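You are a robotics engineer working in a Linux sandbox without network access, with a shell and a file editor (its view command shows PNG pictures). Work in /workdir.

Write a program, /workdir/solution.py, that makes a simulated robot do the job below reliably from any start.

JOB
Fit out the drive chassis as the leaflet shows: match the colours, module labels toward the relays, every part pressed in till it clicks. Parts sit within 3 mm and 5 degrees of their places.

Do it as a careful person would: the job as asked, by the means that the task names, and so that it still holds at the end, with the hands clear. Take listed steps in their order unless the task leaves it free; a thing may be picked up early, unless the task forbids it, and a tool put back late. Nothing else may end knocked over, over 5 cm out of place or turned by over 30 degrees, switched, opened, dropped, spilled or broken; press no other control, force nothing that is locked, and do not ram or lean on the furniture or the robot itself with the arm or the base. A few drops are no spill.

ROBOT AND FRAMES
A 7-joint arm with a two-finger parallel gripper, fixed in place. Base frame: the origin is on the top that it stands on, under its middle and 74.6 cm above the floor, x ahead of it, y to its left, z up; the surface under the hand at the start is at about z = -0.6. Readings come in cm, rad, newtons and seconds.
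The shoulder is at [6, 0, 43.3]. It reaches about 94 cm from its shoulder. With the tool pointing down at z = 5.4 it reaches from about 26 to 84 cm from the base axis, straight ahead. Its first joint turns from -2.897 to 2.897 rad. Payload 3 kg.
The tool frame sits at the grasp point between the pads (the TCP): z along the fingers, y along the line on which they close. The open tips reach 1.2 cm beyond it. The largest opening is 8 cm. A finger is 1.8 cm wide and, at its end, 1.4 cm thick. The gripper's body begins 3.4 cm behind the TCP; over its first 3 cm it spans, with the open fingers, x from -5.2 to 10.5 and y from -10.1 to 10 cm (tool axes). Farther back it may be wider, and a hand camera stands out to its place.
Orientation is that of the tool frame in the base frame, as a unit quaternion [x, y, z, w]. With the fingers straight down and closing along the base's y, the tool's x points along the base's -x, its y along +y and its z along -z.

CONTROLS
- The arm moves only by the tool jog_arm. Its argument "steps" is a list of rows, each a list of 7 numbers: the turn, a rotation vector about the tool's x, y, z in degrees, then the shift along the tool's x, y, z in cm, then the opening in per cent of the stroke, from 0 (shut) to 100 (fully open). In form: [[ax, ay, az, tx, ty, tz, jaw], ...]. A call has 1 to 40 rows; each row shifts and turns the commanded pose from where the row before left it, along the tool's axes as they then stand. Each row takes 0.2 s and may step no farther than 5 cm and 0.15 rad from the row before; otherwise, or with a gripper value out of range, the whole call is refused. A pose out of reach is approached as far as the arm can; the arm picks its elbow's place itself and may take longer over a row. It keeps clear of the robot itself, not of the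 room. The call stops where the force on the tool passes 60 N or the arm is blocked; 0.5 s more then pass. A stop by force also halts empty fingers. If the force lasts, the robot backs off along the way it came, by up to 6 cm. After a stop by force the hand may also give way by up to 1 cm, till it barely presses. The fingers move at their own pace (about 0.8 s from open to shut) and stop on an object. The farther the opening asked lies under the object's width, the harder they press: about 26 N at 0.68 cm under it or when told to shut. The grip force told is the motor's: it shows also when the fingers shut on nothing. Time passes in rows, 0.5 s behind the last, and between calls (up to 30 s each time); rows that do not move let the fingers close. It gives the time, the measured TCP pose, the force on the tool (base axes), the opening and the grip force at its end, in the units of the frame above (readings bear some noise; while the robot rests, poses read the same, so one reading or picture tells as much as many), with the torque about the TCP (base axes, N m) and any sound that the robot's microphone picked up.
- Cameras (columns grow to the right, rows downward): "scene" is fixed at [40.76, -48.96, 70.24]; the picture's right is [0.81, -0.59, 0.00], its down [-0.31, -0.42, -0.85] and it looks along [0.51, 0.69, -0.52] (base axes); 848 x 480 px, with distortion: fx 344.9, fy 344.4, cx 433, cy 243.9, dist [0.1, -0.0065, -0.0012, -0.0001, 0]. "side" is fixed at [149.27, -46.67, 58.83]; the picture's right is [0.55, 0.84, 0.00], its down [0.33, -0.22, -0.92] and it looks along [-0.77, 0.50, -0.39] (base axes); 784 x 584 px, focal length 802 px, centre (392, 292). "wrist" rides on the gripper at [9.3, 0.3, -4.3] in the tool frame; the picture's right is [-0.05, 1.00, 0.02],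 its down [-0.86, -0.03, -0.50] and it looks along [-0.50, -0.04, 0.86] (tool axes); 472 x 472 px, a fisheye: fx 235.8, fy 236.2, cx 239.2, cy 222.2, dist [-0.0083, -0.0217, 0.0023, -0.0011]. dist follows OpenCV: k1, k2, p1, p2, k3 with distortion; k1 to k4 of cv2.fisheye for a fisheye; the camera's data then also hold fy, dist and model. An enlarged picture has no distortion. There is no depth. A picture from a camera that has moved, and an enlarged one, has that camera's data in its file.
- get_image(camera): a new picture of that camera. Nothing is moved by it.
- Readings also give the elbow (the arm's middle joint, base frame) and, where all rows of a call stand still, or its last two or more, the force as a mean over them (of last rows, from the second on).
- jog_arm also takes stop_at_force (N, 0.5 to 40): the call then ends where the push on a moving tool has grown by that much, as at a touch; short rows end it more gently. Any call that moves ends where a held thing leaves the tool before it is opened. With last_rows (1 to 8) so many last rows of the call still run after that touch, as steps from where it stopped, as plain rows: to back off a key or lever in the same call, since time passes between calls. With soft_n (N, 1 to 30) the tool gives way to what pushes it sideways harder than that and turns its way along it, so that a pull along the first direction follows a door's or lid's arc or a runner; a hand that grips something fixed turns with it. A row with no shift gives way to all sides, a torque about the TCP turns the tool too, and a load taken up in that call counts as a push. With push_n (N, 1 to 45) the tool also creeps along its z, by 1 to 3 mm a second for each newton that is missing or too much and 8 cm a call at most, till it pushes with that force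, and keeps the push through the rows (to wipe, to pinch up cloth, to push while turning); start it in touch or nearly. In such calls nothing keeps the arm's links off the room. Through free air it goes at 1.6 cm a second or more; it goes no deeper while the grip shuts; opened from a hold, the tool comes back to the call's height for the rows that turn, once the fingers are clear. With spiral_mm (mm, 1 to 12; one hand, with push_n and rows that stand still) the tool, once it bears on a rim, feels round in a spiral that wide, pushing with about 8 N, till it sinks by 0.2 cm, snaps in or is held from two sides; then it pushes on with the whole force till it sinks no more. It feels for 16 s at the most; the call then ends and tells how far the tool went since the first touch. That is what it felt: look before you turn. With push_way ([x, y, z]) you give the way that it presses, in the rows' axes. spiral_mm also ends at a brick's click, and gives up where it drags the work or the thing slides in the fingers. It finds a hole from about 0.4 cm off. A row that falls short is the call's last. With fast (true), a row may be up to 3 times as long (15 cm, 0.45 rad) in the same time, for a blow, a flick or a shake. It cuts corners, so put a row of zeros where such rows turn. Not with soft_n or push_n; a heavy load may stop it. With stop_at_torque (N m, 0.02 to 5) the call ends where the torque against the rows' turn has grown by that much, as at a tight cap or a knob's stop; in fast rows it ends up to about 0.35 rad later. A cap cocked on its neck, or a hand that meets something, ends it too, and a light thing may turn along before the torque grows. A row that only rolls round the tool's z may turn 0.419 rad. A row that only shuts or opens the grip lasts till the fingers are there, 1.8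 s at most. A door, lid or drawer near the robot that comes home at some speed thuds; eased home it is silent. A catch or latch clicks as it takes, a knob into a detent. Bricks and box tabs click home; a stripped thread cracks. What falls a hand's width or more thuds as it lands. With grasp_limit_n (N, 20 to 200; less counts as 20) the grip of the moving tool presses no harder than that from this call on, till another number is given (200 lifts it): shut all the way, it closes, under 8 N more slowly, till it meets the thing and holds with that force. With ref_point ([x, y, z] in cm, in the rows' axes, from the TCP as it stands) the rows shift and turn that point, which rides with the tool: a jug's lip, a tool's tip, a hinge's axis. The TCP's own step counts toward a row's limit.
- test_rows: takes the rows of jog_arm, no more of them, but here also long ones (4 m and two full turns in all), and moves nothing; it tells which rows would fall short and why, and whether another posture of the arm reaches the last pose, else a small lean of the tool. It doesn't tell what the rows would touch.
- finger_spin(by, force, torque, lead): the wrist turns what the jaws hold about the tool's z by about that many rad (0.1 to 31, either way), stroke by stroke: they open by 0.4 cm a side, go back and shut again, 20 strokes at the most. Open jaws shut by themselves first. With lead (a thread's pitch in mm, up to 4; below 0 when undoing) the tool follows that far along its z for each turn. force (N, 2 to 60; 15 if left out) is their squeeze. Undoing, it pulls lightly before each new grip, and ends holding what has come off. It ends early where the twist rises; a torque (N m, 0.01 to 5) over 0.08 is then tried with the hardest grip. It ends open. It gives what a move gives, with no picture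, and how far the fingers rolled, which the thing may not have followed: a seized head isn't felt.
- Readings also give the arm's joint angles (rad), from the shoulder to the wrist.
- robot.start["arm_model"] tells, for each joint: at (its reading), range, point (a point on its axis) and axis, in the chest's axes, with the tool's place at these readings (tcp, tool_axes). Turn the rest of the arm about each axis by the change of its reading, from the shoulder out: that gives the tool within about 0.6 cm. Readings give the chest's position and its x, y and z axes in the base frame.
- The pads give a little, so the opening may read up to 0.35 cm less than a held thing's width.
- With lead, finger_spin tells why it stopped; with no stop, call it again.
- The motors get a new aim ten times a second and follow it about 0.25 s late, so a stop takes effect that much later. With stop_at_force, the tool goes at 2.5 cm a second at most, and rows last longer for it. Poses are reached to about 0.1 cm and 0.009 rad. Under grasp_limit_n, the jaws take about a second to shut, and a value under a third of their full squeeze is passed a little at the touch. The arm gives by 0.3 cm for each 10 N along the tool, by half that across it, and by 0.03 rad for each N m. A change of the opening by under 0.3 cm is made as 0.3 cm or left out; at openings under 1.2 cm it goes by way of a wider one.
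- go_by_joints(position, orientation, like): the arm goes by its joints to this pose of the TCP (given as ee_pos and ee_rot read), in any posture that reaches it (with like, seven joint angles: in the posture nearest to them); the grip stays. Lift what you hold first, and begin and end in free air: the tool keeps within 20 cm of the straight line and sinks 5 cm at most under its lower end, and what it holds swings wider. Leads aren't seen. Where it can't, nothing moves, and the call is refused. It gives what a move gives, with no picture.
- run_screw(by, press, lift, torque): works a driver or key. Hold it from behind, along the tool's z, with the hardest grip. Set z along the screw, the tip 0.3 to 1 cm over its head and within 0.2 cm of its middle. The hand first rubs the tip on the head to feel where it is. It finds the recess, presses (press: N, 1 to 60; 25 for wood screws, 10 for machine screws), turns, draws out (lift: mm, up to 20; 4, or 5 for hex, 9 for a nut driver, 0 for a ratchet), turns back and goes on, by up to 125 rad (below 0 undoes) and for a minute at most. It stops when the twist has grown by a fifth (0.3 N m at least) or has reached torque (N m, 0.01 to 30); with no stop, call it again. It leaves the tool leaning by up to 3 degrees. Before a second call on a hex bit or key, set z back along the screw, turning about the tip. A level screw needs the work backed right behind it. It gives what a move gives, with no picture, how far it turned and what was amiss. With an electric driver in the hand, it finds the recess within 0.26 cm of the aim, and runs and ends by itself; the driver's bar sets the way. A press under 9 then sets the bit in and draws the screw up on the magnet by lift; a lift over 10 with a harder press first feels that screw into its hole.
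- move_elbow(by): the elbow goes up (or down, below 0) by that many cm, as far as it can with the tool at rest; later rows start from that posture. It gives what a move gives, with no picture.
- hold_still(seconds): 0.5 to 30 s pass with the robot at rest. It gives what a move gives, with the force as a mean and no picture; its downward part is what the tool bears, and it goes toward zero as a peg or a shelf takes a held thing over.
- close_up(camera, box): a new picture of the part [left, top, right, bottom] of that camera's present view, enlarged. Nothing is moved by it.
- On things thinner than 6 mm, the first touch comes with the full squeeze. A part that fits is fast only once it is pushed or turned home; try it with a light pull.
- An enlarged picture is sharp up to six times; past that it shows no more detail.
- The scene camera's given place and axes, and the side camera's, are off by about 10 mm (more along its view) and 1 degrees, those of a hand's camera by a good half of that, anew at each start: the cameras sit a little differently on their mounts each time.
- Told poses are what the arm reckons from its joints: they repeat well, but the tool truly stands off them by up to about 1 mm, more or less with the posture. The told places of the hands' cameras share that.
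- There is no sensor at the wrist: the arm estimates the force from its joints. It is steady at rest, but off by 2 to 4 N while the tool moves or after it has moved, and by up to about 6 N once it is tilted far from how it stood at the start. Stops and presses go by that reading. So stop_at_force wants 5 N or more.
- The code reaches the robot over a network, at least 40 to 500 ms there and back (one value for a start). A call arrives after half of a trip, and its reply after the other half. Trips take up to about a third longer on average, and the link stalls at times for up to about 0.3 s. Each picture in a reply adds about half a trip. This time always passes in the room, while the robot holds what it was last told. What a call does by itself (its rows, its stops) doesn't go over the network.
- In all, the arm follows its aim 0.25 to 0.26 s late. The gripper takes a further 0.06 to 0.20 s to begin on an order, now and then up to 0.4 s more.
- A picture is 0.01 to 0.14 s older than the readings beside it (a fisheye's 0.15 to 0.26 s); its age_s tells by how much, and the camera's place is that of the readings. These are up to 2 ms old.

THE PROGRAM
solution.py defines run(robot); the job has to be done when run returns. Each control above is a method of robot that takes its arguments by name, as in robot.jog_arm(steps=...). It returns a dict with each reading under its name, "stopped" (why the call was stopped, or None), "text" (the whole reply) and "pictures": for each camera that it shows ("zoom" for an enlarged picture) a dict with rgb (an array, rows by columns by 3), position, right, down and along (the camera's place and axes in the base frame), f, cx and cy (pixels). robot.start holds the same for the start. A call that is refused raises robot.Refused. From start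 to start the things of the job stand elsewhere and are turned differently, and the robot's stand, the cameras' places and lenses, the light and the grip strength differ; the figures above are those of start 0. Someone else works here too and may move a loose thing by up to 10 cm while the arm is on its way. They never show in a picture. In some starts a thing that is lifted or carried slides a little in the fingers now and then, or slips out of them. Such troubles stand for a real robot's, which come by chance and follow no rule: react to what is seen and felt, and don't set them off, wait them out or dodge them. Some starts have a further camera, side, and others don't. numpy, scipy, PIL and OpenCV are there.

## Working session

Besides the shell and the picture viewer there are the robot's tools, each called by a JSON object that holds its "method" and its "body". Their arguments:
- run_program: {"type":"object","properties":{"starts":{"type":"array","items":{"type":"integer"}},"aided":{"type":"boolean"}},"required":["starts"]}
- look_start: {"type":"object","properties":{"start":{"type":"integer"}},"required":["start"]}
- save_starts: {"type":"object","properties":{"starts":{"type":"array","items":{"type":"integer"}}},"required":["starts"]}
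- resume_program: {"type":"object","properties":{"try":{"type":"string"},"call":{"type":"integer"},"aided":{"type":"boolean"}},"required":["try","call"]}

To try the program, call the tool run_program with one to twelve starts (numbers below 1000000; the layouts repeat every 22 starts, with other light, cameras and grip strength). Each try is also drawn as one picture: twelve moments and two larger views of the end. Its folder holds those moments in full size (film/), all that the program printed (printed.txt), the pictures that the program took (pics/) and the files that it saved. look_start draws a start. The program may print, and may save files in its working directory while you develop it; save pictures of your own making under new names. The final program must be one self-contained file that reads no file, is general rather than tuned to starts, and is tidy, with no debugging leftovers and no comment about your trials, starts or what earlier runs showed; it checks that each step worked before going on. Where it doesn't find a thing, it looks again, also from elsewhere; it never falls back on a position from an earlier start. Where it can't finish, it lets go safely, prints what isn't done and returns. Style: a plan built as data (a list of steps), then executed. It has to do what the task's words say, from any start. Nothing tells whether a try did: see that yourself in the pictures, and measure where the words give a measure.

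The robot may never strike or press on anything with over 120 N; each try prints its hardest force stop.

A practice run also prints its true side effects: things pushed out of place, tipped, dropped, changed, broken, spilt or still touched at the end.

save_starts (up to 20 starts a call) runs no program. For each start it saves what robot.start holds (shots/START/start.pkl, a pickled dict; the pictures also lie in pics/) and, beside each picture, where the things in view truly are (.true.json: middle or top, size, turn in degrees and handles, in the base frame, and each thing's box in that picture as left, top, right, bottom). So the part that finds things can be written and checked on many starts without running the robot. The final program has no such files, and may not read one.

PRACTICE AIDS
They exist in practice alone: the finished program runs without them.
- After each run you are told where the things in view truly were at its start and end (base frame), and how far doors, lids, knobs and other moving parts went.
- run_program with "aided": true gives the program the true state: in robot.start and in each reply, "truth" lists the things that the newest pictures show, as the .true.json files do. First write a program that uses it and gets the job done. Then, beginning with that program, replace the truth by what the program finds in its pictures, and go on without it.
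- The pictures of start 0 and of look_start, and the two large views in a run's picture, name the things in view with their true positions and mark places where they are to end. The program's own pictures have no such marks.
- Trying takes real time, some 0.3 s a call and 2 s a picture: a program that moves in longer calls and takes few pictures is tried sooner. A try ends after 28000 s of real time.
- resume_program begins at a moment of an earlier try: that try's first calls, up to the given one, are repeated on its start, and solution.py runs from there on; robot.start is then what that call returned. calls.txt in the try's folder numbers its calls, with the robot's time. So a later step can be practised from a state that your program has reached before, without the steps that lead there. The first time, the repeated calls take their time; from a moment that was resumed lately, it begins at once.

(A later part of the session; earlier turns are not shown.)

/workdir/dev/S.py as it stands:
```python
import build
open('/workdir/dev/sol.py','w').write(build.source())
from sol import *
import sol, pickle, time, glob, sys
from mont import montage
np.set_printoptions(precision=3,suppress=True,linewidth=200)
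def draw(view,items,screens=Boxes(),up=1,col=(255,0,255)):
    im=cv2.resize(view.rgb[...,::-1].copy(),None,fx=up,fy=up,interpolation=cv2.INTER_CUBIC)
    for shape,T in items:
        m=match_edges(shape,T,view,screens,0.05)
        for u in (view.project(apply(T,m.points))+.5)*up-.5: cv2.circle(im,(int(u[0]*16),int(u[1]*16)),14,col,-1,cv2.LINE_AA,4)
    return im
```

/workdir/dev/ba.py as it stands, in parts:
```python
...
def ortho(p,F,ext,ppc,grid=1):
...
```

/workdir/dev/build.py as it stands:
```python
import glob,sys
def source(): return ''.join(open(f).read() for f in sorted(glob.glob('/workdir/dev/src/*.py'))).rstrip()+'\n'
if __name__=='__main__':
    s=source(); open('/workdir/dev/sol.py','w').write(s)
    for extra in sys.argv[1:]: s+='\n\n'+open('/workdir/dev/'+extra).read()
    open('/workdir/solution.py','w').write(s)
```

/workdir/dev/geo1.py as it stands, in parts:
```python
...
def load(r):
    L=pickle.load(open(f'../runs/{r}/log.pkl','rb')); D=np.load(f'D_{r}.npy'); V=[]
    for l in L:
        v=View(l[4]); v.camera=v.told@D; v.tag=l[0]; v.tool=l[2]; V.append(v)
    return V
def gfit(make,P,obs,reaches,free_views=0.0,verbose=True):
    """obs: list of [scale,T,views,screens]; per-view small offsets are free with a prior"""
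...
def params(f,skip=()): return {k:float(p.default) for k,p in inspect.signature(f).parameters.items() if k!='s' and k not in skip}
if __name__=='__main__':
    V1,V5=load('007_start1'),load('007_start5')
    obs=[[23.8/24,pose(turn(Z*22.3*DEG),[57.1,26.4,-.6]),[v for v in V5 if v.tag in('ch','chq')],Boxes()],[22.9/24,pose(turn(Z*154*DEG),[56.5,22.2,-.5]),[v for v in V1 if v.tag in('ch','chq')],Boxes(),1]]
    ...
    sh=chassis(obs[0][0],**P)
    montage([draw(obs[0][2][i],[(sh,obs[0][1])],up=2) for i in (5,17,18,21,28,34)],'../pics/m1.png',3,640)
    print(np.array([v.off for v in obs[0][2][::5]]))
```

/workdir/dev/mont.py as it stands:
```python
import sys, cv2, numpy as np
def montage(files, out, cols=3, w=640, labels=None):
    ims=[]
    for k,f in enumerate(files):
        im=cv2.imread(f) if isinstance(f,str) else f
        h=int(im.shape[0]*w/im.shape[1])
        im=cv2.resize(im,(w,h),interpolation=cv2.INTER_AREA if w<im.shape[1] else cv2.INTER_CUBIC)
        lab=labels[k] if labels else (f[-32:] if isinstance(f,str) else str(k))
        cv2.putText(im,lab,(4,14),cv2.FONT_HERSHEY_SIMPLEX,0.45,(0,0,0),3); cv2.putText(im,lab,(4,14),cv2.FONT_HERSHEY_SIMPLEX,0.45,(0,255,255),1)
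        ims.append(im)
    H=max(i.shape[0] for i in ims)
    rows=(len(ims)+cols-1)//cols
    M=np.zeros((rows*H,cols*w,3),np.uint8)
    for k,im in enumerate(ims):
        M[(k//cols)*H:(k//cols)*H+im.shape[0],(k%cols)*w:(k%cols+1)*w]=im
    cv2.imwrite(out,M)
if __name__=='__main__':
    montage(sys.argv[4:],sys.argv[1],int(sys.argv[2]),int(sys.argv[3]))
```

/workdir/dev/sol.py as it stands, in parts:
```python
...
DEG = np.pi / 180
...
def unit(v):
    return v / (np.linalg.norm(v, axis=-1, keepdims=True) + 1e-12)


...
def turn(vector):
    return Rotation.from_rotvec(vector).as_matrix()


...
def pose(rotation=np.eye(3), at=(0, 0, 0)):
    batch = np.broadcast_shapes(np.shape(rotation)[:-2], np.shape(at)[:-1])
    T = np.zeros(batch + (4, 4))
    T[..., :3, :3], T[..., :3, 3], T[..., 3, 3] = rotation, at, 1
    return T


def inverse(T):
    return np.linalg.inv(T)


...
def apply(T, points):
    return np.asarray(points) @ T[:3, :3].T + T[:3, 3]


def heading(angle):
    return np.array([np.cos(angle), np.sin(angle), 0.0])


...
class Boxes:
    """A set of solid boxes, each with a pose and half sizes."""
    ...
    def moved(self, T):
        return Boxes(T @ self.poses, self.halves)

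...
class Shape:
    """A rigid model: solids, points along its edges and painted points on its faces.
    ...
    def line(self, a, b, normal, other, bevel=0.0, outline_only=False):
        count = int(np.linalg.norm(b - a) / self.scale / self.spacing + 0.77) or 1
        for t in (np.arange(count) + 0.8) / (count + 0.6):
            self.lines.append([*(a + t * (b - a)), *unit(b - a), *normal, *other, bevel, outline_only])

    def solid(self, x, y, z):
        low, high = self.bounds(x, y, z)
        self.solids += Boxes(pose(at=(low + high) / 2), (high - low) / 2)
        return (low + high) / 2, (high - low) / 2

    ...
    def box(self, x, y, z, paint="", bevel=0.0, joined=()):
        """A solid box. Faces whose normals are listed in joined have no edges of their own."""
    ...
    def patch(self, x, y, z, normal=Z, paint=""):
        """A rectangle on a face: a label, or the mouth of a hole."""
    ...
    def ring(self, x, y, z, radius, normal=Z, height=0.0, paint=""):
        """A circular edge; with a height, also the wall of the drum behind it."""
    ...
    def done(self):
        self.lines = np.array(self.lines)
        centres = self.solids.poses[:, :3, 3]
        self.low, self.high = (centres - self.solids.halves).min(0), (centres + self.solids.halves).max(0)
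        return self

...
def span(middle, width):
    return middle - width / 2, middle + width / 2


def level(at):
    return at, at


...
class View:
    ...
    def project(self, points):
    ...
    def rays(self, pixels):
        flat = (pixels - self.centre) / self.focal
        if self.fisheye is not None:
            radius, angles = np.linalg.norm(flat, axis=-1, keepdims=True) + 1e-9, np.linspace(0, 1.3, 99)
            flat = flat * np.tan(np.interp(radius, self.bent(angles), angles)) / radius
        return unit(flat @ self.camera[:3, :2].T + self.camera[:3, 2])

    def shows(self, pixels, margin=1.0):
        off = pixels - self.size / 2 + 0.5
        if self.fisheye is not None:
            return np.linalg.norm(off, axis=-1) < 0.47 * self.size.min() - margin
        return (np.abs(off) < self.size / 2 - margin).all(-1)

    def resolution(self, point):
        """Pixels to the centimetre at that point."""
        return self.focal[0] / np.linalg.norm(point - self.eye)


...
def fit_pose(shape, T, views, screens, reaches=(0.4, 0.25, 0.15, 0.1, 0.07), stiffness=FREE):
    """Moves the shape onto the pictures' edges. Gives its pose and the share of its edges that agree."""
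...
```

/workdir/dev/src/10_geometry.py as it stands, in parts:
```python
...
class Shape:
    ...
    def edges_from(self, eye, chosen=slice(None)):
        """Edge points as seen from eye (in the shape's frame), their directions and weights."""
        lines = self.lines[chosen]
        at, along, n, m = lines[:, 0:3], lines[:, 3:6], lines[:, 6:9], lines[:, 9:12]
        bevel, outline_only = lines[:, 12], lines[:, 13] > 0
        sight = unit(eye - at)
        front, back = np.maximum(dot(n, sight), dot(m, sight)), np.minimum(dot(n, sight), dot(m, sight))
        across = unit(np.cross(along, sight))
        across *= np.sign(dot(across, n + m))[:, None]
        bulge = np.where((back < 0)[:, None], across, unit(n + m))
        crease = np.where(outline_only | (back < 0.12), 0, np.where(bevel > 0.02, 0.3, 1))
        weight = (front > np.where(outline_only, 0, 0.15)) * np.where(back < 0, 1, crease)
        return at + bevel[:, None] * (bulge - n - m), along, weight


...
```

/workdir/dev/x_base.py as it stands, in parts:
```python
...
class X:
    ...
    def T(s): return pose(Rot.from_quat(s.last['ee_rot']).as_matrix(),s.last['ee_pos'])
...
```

View /workdir/pics/m1.png

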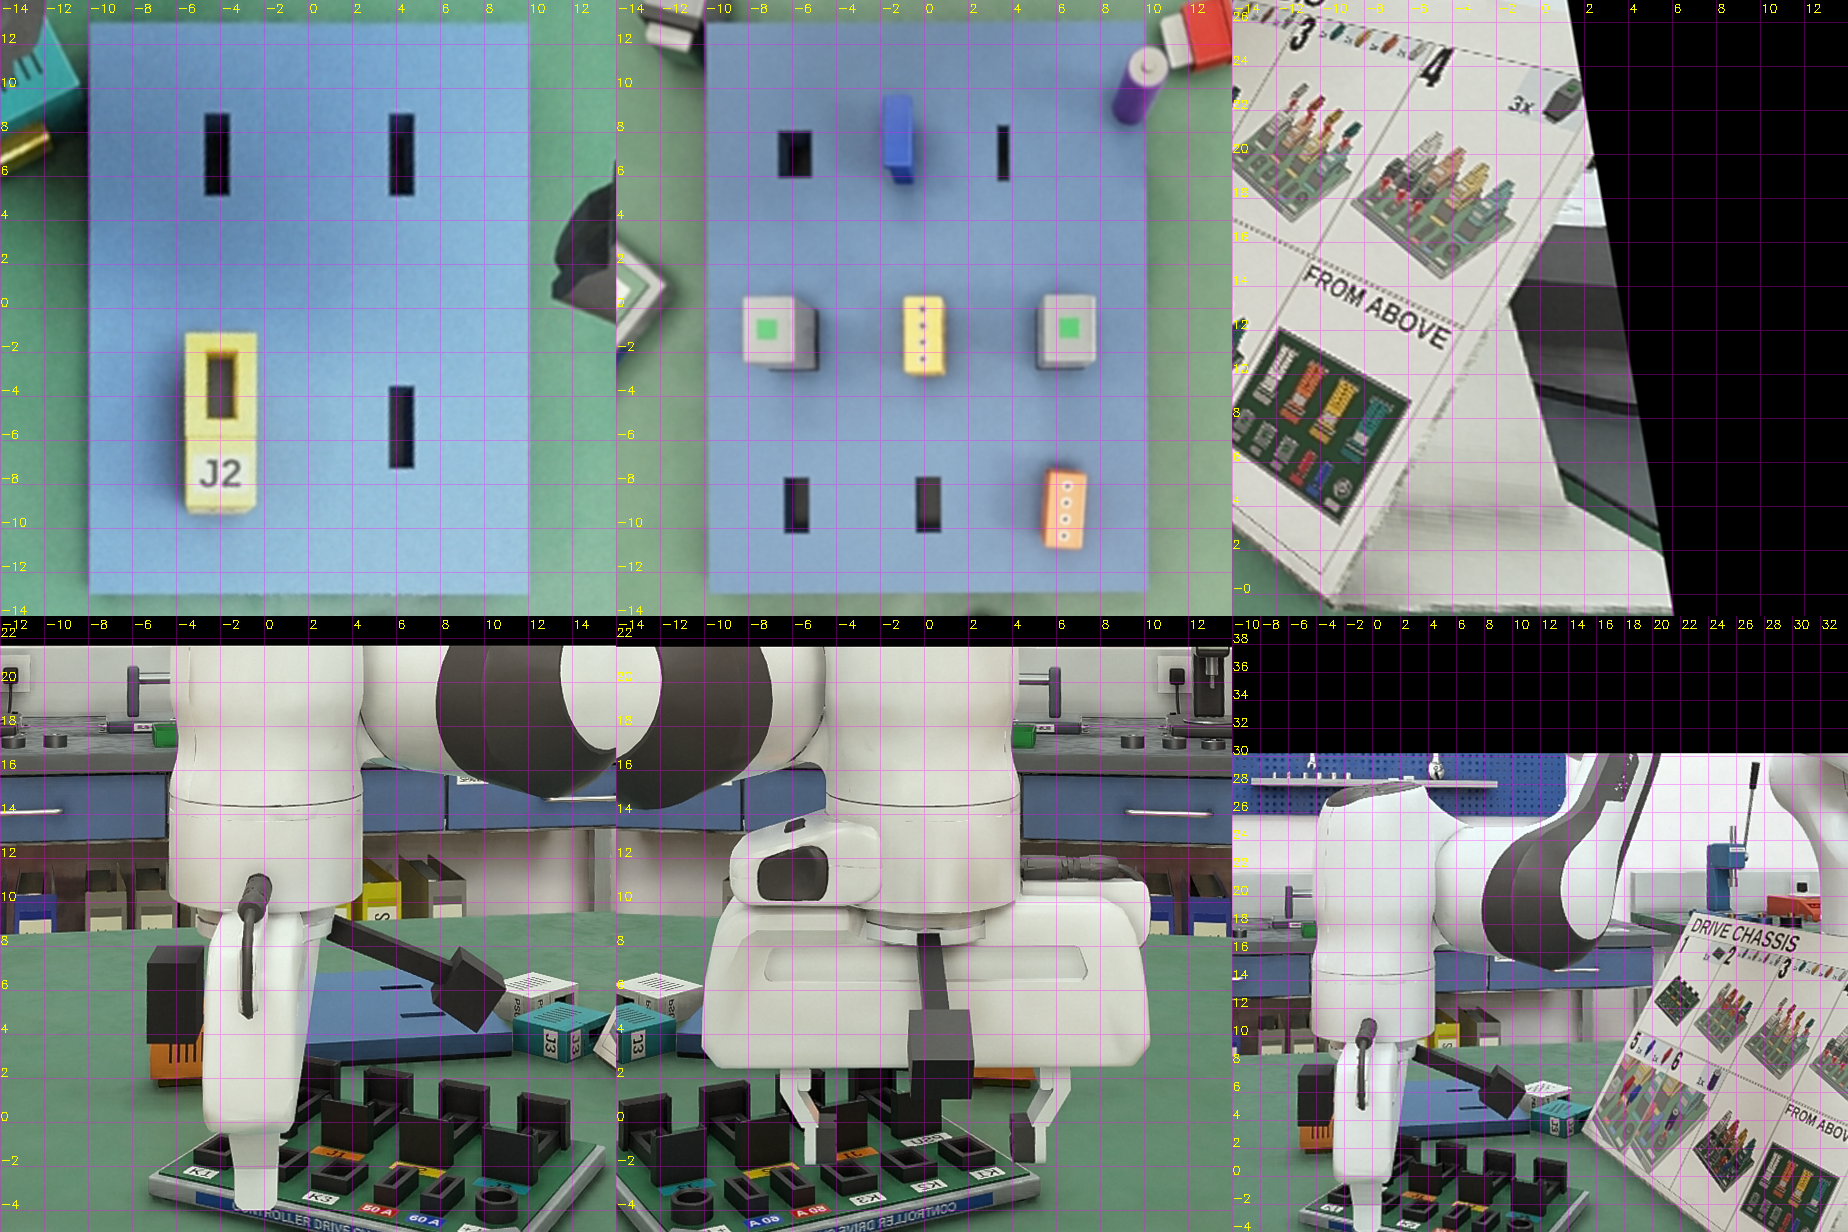

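```bash
cd /workdir/dev
cat > geo2.py <<'EOF'
from geo1 import *
V1,V5=load('007_start1'),load('007_start5'); s1,s5=.9555,.9945
def vs(V,c,rad,minres=0): return [v for v in V if v.fisheye is None and v.shows(v.project(np.array(c)),rad) and v.resolution(np.array(c))>minres and (np.array(c)-v.eye)@v.camera[:3,2]>0]
def P_(c,yaw): return pose(turn(Z*yaw*DEG),c)
def mtray(s,w=20,d=26,x=4.2,y0=-5.4,y1=7,a=1.16,b=3.76,h=2):
    S=Shape(s,.4); S.box(w,d,(2-h,2))
    for i in (-x,x):
        for j in (y0,y1): S.patch(span(i,a),span(j,b),level(2))
    return S.done()
def ptray(s,x=6,y0=-9,y1=-1,y2=7,a=1.16,b=2.56,ra=1.56,rb=2.16,fa=.56,fb=2.56,f0=-1.2,f1=3.4):
    S=Shape(s,.3); S.box(20,26,(0,2))
    for i,j in ((-x,y0),(0,y0),(x,y0),(0,y1)): S.patch(span(i,a),span(j,b),level(2))
    for i,j in ((-x,y2),): S.patch(span(i,ra),span(j,rb),level(2))
    for i in (f1,): S.patch(span(i,fa),span(y2,fb),level(2))
    return S.done()
def leaf(s,w=42,y0=-9.6,z0=.3,y1=8.,z1=26.4):
    S=Shape(1,1.); n=unit(np.array([0,-(z1-z0),y1-y0])); c=np.array([[-w/2,y0,z0],[w/2,y0,z0],[w/2,y1,z1],[-w/2,y1,z1]])
    for i in range(4): S.line(c[i],c[i-1],n,n)
    S.solid(1,1,1); return S.done()
R=[.4,.3,.2,.15,.1,.07,.05]
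def lying(c,a,flip=1,tilt=90):
    u=heading(a*DEG); x=Z*flip; y=np.cross(u,x); return pose(turn(np.cross(u,Z)*(90-tilt)*DEG)@np.c_[x,y,u],c)
def foot(S,w,l,y,z0,z1,c,h):
    S.box(w,span(y,l),(z0+h,z1),joined=[Z]); S.box(w-2*c,span(y,l-2*c),(z0,z0+h),joined=[Z])
def module(s,w=2.6,l=6.4,z0=-2.3,z1=2.15,z2=3.1,b=.1,ys=-.6,fw=1,fl=3.6,fy=.8,fz=-3.1,c=.1,h=.2,hw=1.24,hl=2.64,hy=1.3,vp=.6,vw=.22,vz0=-1,vz1=1.2,lw=2.1,ly0=-2.7,ly1=-1.3,lz0=.8,lz1=2.15):
    S=Shape(s,.2); S.box(w,l,(z0,z1),bevel=b,joined=[Z]); S.box(w,(-l/2,ys),(z1,z2),bevel=b,joined=[-Z,Y]); S.box(w,(ys,l/2),(z1,z2),joined=[-Z,-Y]); foot(S,fw,fl,fy,fz,z0,c,h)
    S.patch(hw,span(hy,hl),level(z2)); S.patch(lw,(ly0,ly1),level(z2)); S.patch(lw,level(-l/2),(lz0,lz1),-Y)
    for e in (-1,1):
        for i in range(-3,4): S.patch(level(e*(w/2+.01)),span(i*vp,vw),(vz0,vz1),e*X)
    return S.done()
def plug(s,w=1.6,l=3.2,z0=-.55,z1=1.35,b=.12,fw=1,fl=2.4,fz=-1.35,c=.1,h=.2):
    S=Shape(s,.15); S.box(w,l,(z0,z1),bevel=b); foot(S,fw,fl,0,fz,z0,c,h); return S.done()
def fuse(s,w=1.,l=2.8,z0=-.6,z1=1.2,z2=1.6,cw=1.2,cl=3,b=.1,cb=.08,fw=.4,fl=2.4,fz=-1.6,c=.1,h=.2):
    S=Shape(s,.15); S.box(w,l,(z0,z1),bevel=b,joined=[Z]); S.box(cw,cl,(z1,z2),bevel=cb); foot(S,fw,fl,0,fz,z0,c,h); return S.done()
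def relay(s,w=2.1,l=2.7,z0=-1.3,z1=-.7,z2=2.05,cw=2.2,cl=2.8,b=.15,cb=.06,fw=1.4,fl=2.0,fz=-2.1,c=.1,h=.2,g=.8,gz=2.1):
    S=Shape(s,.15); S.box(w,l,(z1,z2),bevel=b,joined=[-Z]); S.box(cw,cl,(z0,z1),bevel=cb); foot(S,fw,fl,0,fz,z0,c,h); S.patch(g,g,level(gz)); return S.done()
def batt(s,r=.85,z0=-1.65,z1=1.5,rn=.3,zn=1.65,rc=.75):
    S=Shape(s,.2); S.ring(0,0,z1,r,Z,z1-z0); S.ring(0,0,z0,r,-Z); S.ring(0,0,zn,rn); S.solid(1.2,1.2,(z0,z1)); return S.done()
if __name__=='__main__':
    ims=[]
    o=[[s5,P_([56.9,-1.3,-.6],102),vs(V5,[56.9,-1.3,1],20),Boxes()],[s1,P_([60.4,-8.4,-.5],101),vs(V1,[60.4,-8.4,1],20),Boxes()]]; gfit(mtray,params(mtray),o,R)
    o2=[[s1,P_([48.4,46.4,-.5],103),vs(V1,[48.4,46.4,1],20),Boxes()]]; gfit(ptray,params(ptray),o2,R)
    B1=mtray(s1).solids.moved(o[1][1])+ptray(s1).solids.moved(o2[0][1]); B5=mtray(s5).solids.moved(o[0][1])+Boxes(P_([47.7,47.2,.4],102),[10,13,1])
    PT=o2[0][1]
    o=[[1,P_([25.5,16.3,-.5],105),[v for v in V1 if v.tag=='leafz'],Boxes()]]; P=params(leaf,['y0','z0','z1']); gfit(leaf,P,o,[1,1,.7,.5,.3,.2,.1]); ims+=[draw(o[0][2][0],[(leaf(1,**P),o[0][1])])]
    print(apply(inverse(P_([25.5,16.3,-.5],105))@o[0][1],[[0,-9.6,.3],[0,P['y1'],26.4]]))
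    def O(V,s,T,B): return [s,T,vs(V,T[:3,3],60,20),B]
    for f,fix,o in [(module,['z2'],[O(V5,s5,lying([73.7,8.3,.7],92+177,-1),B5),O(V5,s5,P_([63.8,-4.1,3.6],102),B5),O(V1,s1,P_([70.2,4.9,2.4],-80),B1),O(V1,s1,P_([67,-11.2,3.5],101),B1)]),
      (plug,['z0'],[O(V5,s5,lying([63.5,52.2,.2],71+180),B5),O(V5,s5,P_([48.7,47.4,1.9],-78),B5),O(V5,s5,P_([67.5,47.6,.7],49)@pose(turn(X*np.pi)),B5),O(V1,s1,P_([55.4,54,1.9],99),B1),O(V1,s1,lying([63,52.1,.2],-141+180),B1)]),
      (fuse,['z2'],[O(V5,s5,lying([30,45.2,-.1],172,1,85),B5),O(V5,s5,P_([40.7,44.7,2],-78),B5),O(V1,s1,P_([42.1,44,2],-77),B1),O(V1,s1,lying([33.2,55.6,-.1],117,1,85),B1)]),
      (relay,['z0'],[O(V5,s5,P_([49.9,41.5,2.7],-73),B5),O(V5,s5,P_([47.6,53.2,2.7],-78),B5),O(V1,s1,P_([51.1,41.2,2.6],-77),B1),O(V1,s1,lying([37.7,32.7,.5],178),B1)]),
      (batt,['z1','rc'],[O(V5,s5,P_([39.7,50.7,3.0],0),B5),O(V1,s1,P_([38,53.1,3.0],0),B1)])]:
        if f is module:
            a=[fit_pose(f(s5),lying([73.7,8.3,.7],269,e),o[0][2],B5) for e in (1,-1)]; print([x[1] for x in a]); o[0][1]=max(a,key=lambda x:x[1])[0]
        for q in o: q[1],sc=fit_pose(f(q[0]),q[1],q[2],q[3]); print(len(q[2]),'%.2f'%sc,end='; ')
        P=params(f,fix); gfit(f,P,o,[.15,.12,.1,.08,.06,.05,.05,.04],1)
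        if f in(fuse,batt): print('in tray',[apply(inverse(PT),q[1][:3,3])/s1 for q in o if q[0]==s1])
        ims+=[draw(max(q[2],key=lambda v:v.focal[0]),[(f(q[0],**P),q[1])],q[3]) for q in (o[0],o[-1])]
    montage(ims,'../pics/m1.png',4,472)
EOF
time python3 geo2.py
```

```text
{'w': 20.016, 'd': 26.002, 'x': 4.193, 'y0': -5.405, 'y1': 6.986, 'a': 1.12, 'b': 3.731, 'h': 1.947} med 0.012976122486457076
  s 0.9945 [56.908 -1.266 -0.571] [101.954   0.024  -0.009]
  s 0.9555 [60.436 -8.35  -0.564] [101.35  -0.    -0.01]
{'x': 5.994, 'y0': -8.989, 'y1': -1.191, 'y2': 7.0, 'a': 1.126, 'b': 2.534, 'ra': 1.505, 'rb': 2.123, 'fa': 0.518, 'fb': 2.541, 'f0': -1.2, 'f1': 3.497} med 0.010967031587868936
  s 0.9555 [48.311 46.5   -0.525] [103.29    0.055  -0.043]
{'w': 40.992, 'y1': 6.447} med 0.05506685542765477
  s 1.0000 [25.135 16.167 -0.175] [104.412  -0.167  -1.098]
[[-0.134 -9.205  0.808]
 [-0.039  7.339 26.596]]
[np.float64(0.8733753189727739), np.float64(0.7924269245121592)]
2 0.87; 3 0.84; 2 0.93; 2 0.93; {'w': 2.611, 'l': 6.553, 'z0': -2.22, 'z1': 2.19, 'b': 0.145, 'ys': -0.604, 'fw': 1.012, 'fl': 3.614, 'fy': 0.884, 'fz': -3.113, 'c': 0.103, 'h': 0.184, 'hw': 1.267, 'hl': 2.672, 'hy': 1.369, 'vp': 0.6, 'vw': 0.222, 'vz0': -1.013, 'vz1': 1.195, 'lw': 2.104, 'ly0': -2.634, 'ly1': -1.228, 'lz0': 1.211, 'lz1': 2.456} med 0.003986110260580343
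  s 0.9945 [73.77   8.324  0.683] [ 16.527 -89.699  72.436]
  s 0.9945 [63.86  -4.049  3.592] [101.923   0.032  -0.457]
  s 0.9555 [70.086  5.063  2.39 ] [-80.044   0.24   -0.204]
  s 0.9555 [ 67.134 -11.104   3.441] [101.399  -0.139  -0.486]
2 0.83; 3 0.97; 2 0.94; 2 0.96; 2 0.91; {'w': 1.593, 'l': 3.197, 'z1': 1.345, 'b': 0.114, 'fw': 1.002, 'fl': 2.402, 'fz': -1.344, 'c': 0.098, 'h': 0.18} med 0.0036456560144966232
  s 0.9945 [63.462 52.272  0.215] [ 95.545 -89.731 -24.344]
  s 0.9945 [48.741 47.322  1.895] [-78.149  -2.578   0.498]
  s 0.9945 [67.47  47.676  0.716] [  48.653    0.161 -179.957]
  s 0.9555 [55.392 54.002  1.858] [99.289  2.569 -0.753]
  s 0.9555 [62.955 52.182  0.19 ] [ 79.925 -89.115 139.196]
3 0.93; 4 0.93; 3 0.85; 2 0.92; {'w': 0.875, 'l': 2.874, 'z0': -0.568, 'z1': 1.273, 'cw': 1.131, 'cl': 2.924, 'b': 0.086, 'cb': -0.01, 'fw': 0.366, 'fl': 2.403, 'fz': -1.57, 'c': 0.132, 'h': 0.159} med 0.007128085984671628
  s 0.9945 [29.972 45.176 -0.096] [ -4.53  -86.297  -3.455]
  s 0.9945 [40.665 44.684  1.915] [-78.589  -1.291   0.047]
  s 0.9555 [42.028 44.035  1.93 ] [-76.725  -1.034  -0.034]
  s 0.9555 [33.13  55.645 -0.012] [-65.49  -85.58    2.398]
in tray [array([-1.002,  6.991,  2.574]), array([12.967, 13.262,  0.56 ])]
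3 0.97; 2 0.92; 2 0.97; 2 0.87; {'w': 2.091, 'l': 2.695, 'z1': -0.685, 'z2': 2.062, 'cw': 2.062, 'cl': 2.745, 'b': 0.15, 'cb': -0.004, 'fw': 1.407, 'fl': 2.012, 'fz': -2.144, 'c': 0.1, 'h': 0.187, 'g': 0.821, 'gz': 2.088} med 0.005846163169269669
  s 0.9945 [49.901 41.54   2.696] [-72.714   0.096   0.072]
  s 0.9945 [47.545 53.184  2.702] [-78.12   -1.129   0.627]
  s 0.9555 [51.013 41.217  2.609] [-76.693  -0.747   0.045]
  s 0.9555 [37.602 32.791  0.508] [179.026 -89.134 179.611]
3 0.87; 2 0.84; {'r': 0.838, 'z0': -1.564, 'rn': 0.269, 'zn': 1.696} med 0.007499041240263793
  s 0.9945 [39.713 50.718  2.999] [-0.078 -0.731 -0.766]
  s 0.9555 [37.959 53.089  2.897] [ 4.362 -0.364 -1.088]
in tray [array([9.198, 8.956, 3.597])]
real	0m20.069s
user	0m32.019s
sys	0m0.189s
```

View /workdir/pics/m1.png

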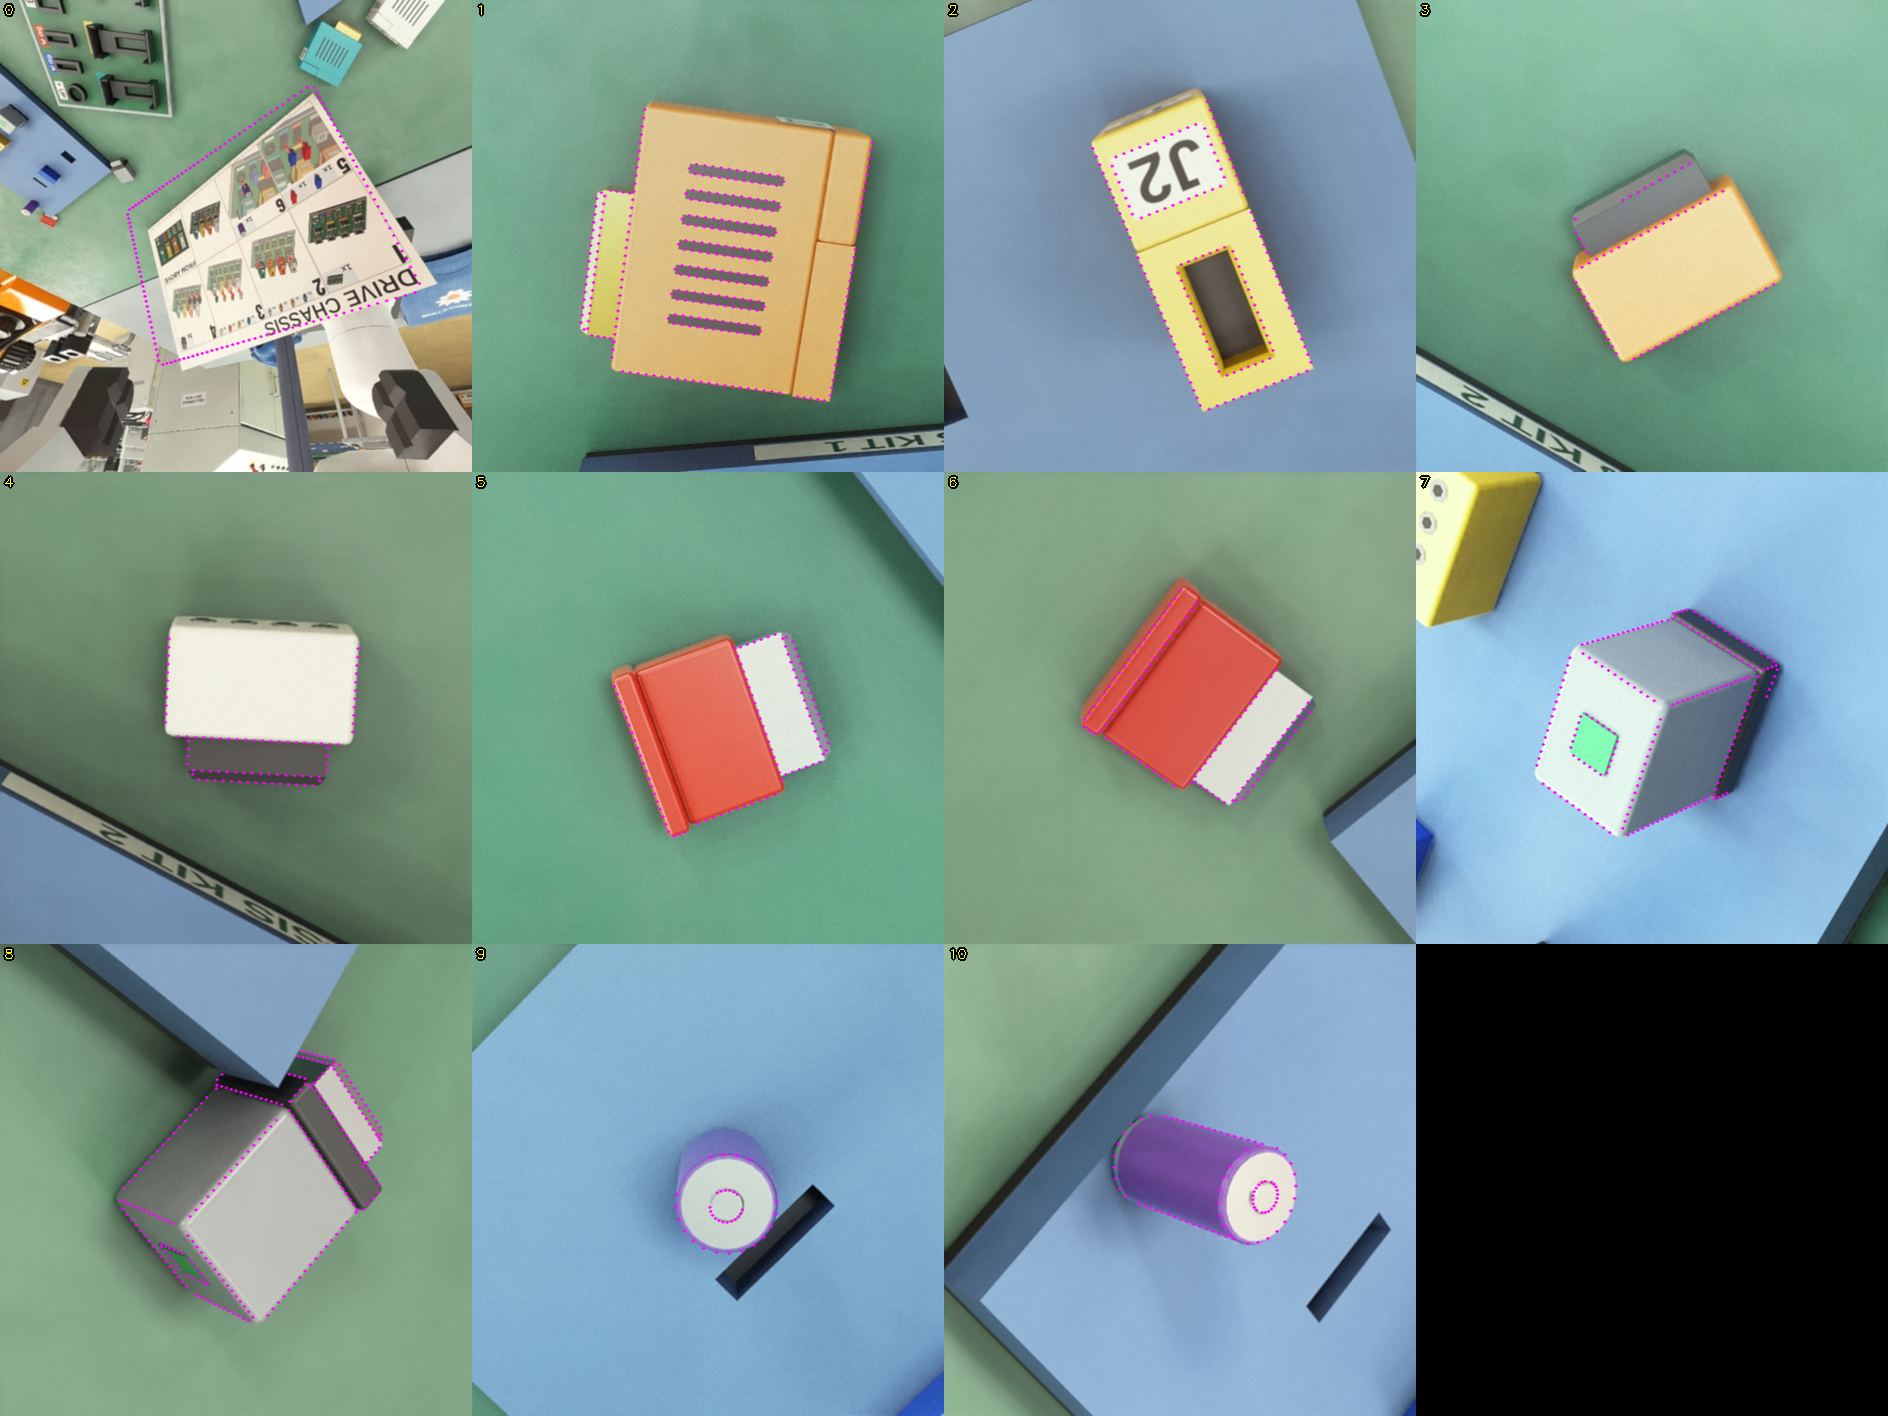

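```bash
cd /workdir/dev; python3 - <<'EOF'
s=open('src/10_geometry.py').read()
s=s.replace("""        crease = np.where(outline_only | (back < 0.12), 0, np.where(bevel > 0.02, 0.3, 1))
        weight = (front > np.where(outline_only, 0, 0.15)) * np.where(back < 0, 1, crease)
""","""        facing = np.where(outline_only, front > 0, np.clip(front / 0.2, 0, 1))
        weight = facing * np.where(back < 0, 1, np.where(outline_only, 0, np.where(bevel > 0.02, 0.3, 1)))
""")
open('src/10_geometry.py','w').write(s)
s=open('geo2.py').read()
s=s.replace("(fuse,['z2'],","(fuse,['z2','b','cb'],").replace("(relay,['z0'],","(relay,['z0','cb'],").replace("lz0=.8,lz1=2.15","lz0=1.0,lz1=2.3").replace("z1=2.15,z2=3.1","z1=2.2,z2=3.1")
open('geo2.py','w').write(s)
EOF
python3 geo2.py | grep med | tail -5
cat > geo3.py <<'EOF'
from geo2 import *
import ba
ims=[]
for V,T in ((V1,P_([25.5,16.3,-.5],105)),):
    Z_=[v for v in V if v.tag=='leafz']
    sift=cv2.SIFT_create(); F=[sift.detectAndCompute(cv2.cvtColor(v.rgb,cv2.COLOR_RGB2GRAY),None) for v in Z_]; pts=[]
    for i,j in((0,1),(1,2)):
        for m,n in cv2.BFMatcher().knnMatch(F[i][1],F[j][1],k=2):
            if m.distance<.7*n.distance:
                a=Z_[i].rays(np.array(F[i][0][m.queryIdx].pt)-.25); b=Z_[j].rays(np.array(F[j][0][m.trainIdx].pt)-.25)
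                t,res=np.linalg.lstsq(np.c_[a,-b],Z_[j].eye-Z_[i].eye,rcond=None)[:2]
                if res[0]<.01: pts.append(Z_[i].eye+t[0]*a)
    p=apply(inverse(T),np.array(pts)); p=p[(p[:,2]>3)&(abs(p[:,0])<22)&(abs(p[:,1])<11)]
    k=least_squares(lambda k:k[0]+k[1]*p[:,2]+k[2]*p[:,0]-p[:,1],[0,0,0],loss='cauchy',f_scale=.1).x; print(len(p),k,np.degrees(np.arctan(k[1])))
    up=unit(np.array([0,k[1],1])); Fm=T@pose(turn(Z*k[2]))@pose(np.c_[X,up,np.cross(X,up)],[0,k[0],0])
    def pic(v): 
        d=dict(rgb=v.rgb,position=v.eye,right=v.camera[:3,0],down=v.camera[:3,1],along=v.camera[:3,2],f=v.focal[0],fy=v.focal[1],cx=v.centre[0]+.5,cy=v.centre[1]+.5)
        if v.fisheye is not None: d.update(model='fisheye',dist=v.fisheye)
        return d
    ims.append(ba.ortho(pic(Z_[1]),Fm,(-24,24,-6,36),16,2))
    ims.append(ba.ortho(pic(V[3]),T@pose(turn(Z*k[2])),(-10,38,-12,30),16,2))
    ims.append(ba.ortho(pic(V[3]),pose(at=[0,0,10]),(-20,28,-12,30),16,2))
montage(ims,'../pics/m1.png',3,660)
EOF
python3 geo3.py
```

```text
2 0.87; 3 0.84; 2 0.91; 2 0.92; {'w': 2.611, 'l': 6.551, 'z0': -2.216, 'z1': 2.242, 'b': 0.14, 'ys': -0.604, 'fw': 1.003, 'fl': 3.608, 'fy': 0.885, 'fz': -3.112, 'c': 0.098, 'h': 0.186, 'hw': 1.267, 'hl': 2.672, 'hy': 1.367, 'vp': 0.6, 'vw': 0.222, 'vz0': -1.012, 'vz1': 1.195, 'lw': 2.105, 'ly0': -2.637, 'ly1': -1.231, 'lz0': 1.361, 'lz1': 2.454} med 0.003883347856445219
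2 0.84; 3 0.97; 2 0.94; 2 0.97; 2 0.93; {'w': 1.614, 'l': 3.194, 'z1': 1.358, 'b': 0.129, 'fw': 1.001, 'fl': 2.402, 'fz': -1.342, 'c': 0.098, 'h': 0.18} med 0.004958199582604017
3 0.93; 4 0.92; 3 0.86; 2 0.92; {'w': 0.895, 'l': 2.884, 'z0': -0.589, 'z1': 1.225, 'cw': 1.186, 'cl': 2.969, 'fw': 0.391, 'fl': 2.402, 'fz': -1.591, 'c': 0.128, 'h': 0.162} med 0.007670739580789565
3 0.95; 2 0.93; 2 0.96; 2 0.87; {'w': 2.09, 'l': 2.685, 'z1': -0.685, 'z2': 2.081, 'cw': 2.157, 'cl': 2.75, 'b': 0.121, 'fw': 1.415, 'fl': 2.012, 'fz': -2.117, 'c': 0.101, 'h': 0.185, 'g': 0.822, 'gz': 2.122} med 0.0067662956279250785
3 0.87; 2 0.87; {'r': 0.841, 'z0': -1.544, 'rn': 0.288, 'zn': 1.685} med 0.004593110244925036
450 [-5.796  0.584  0.114] 30.285441133819976
```

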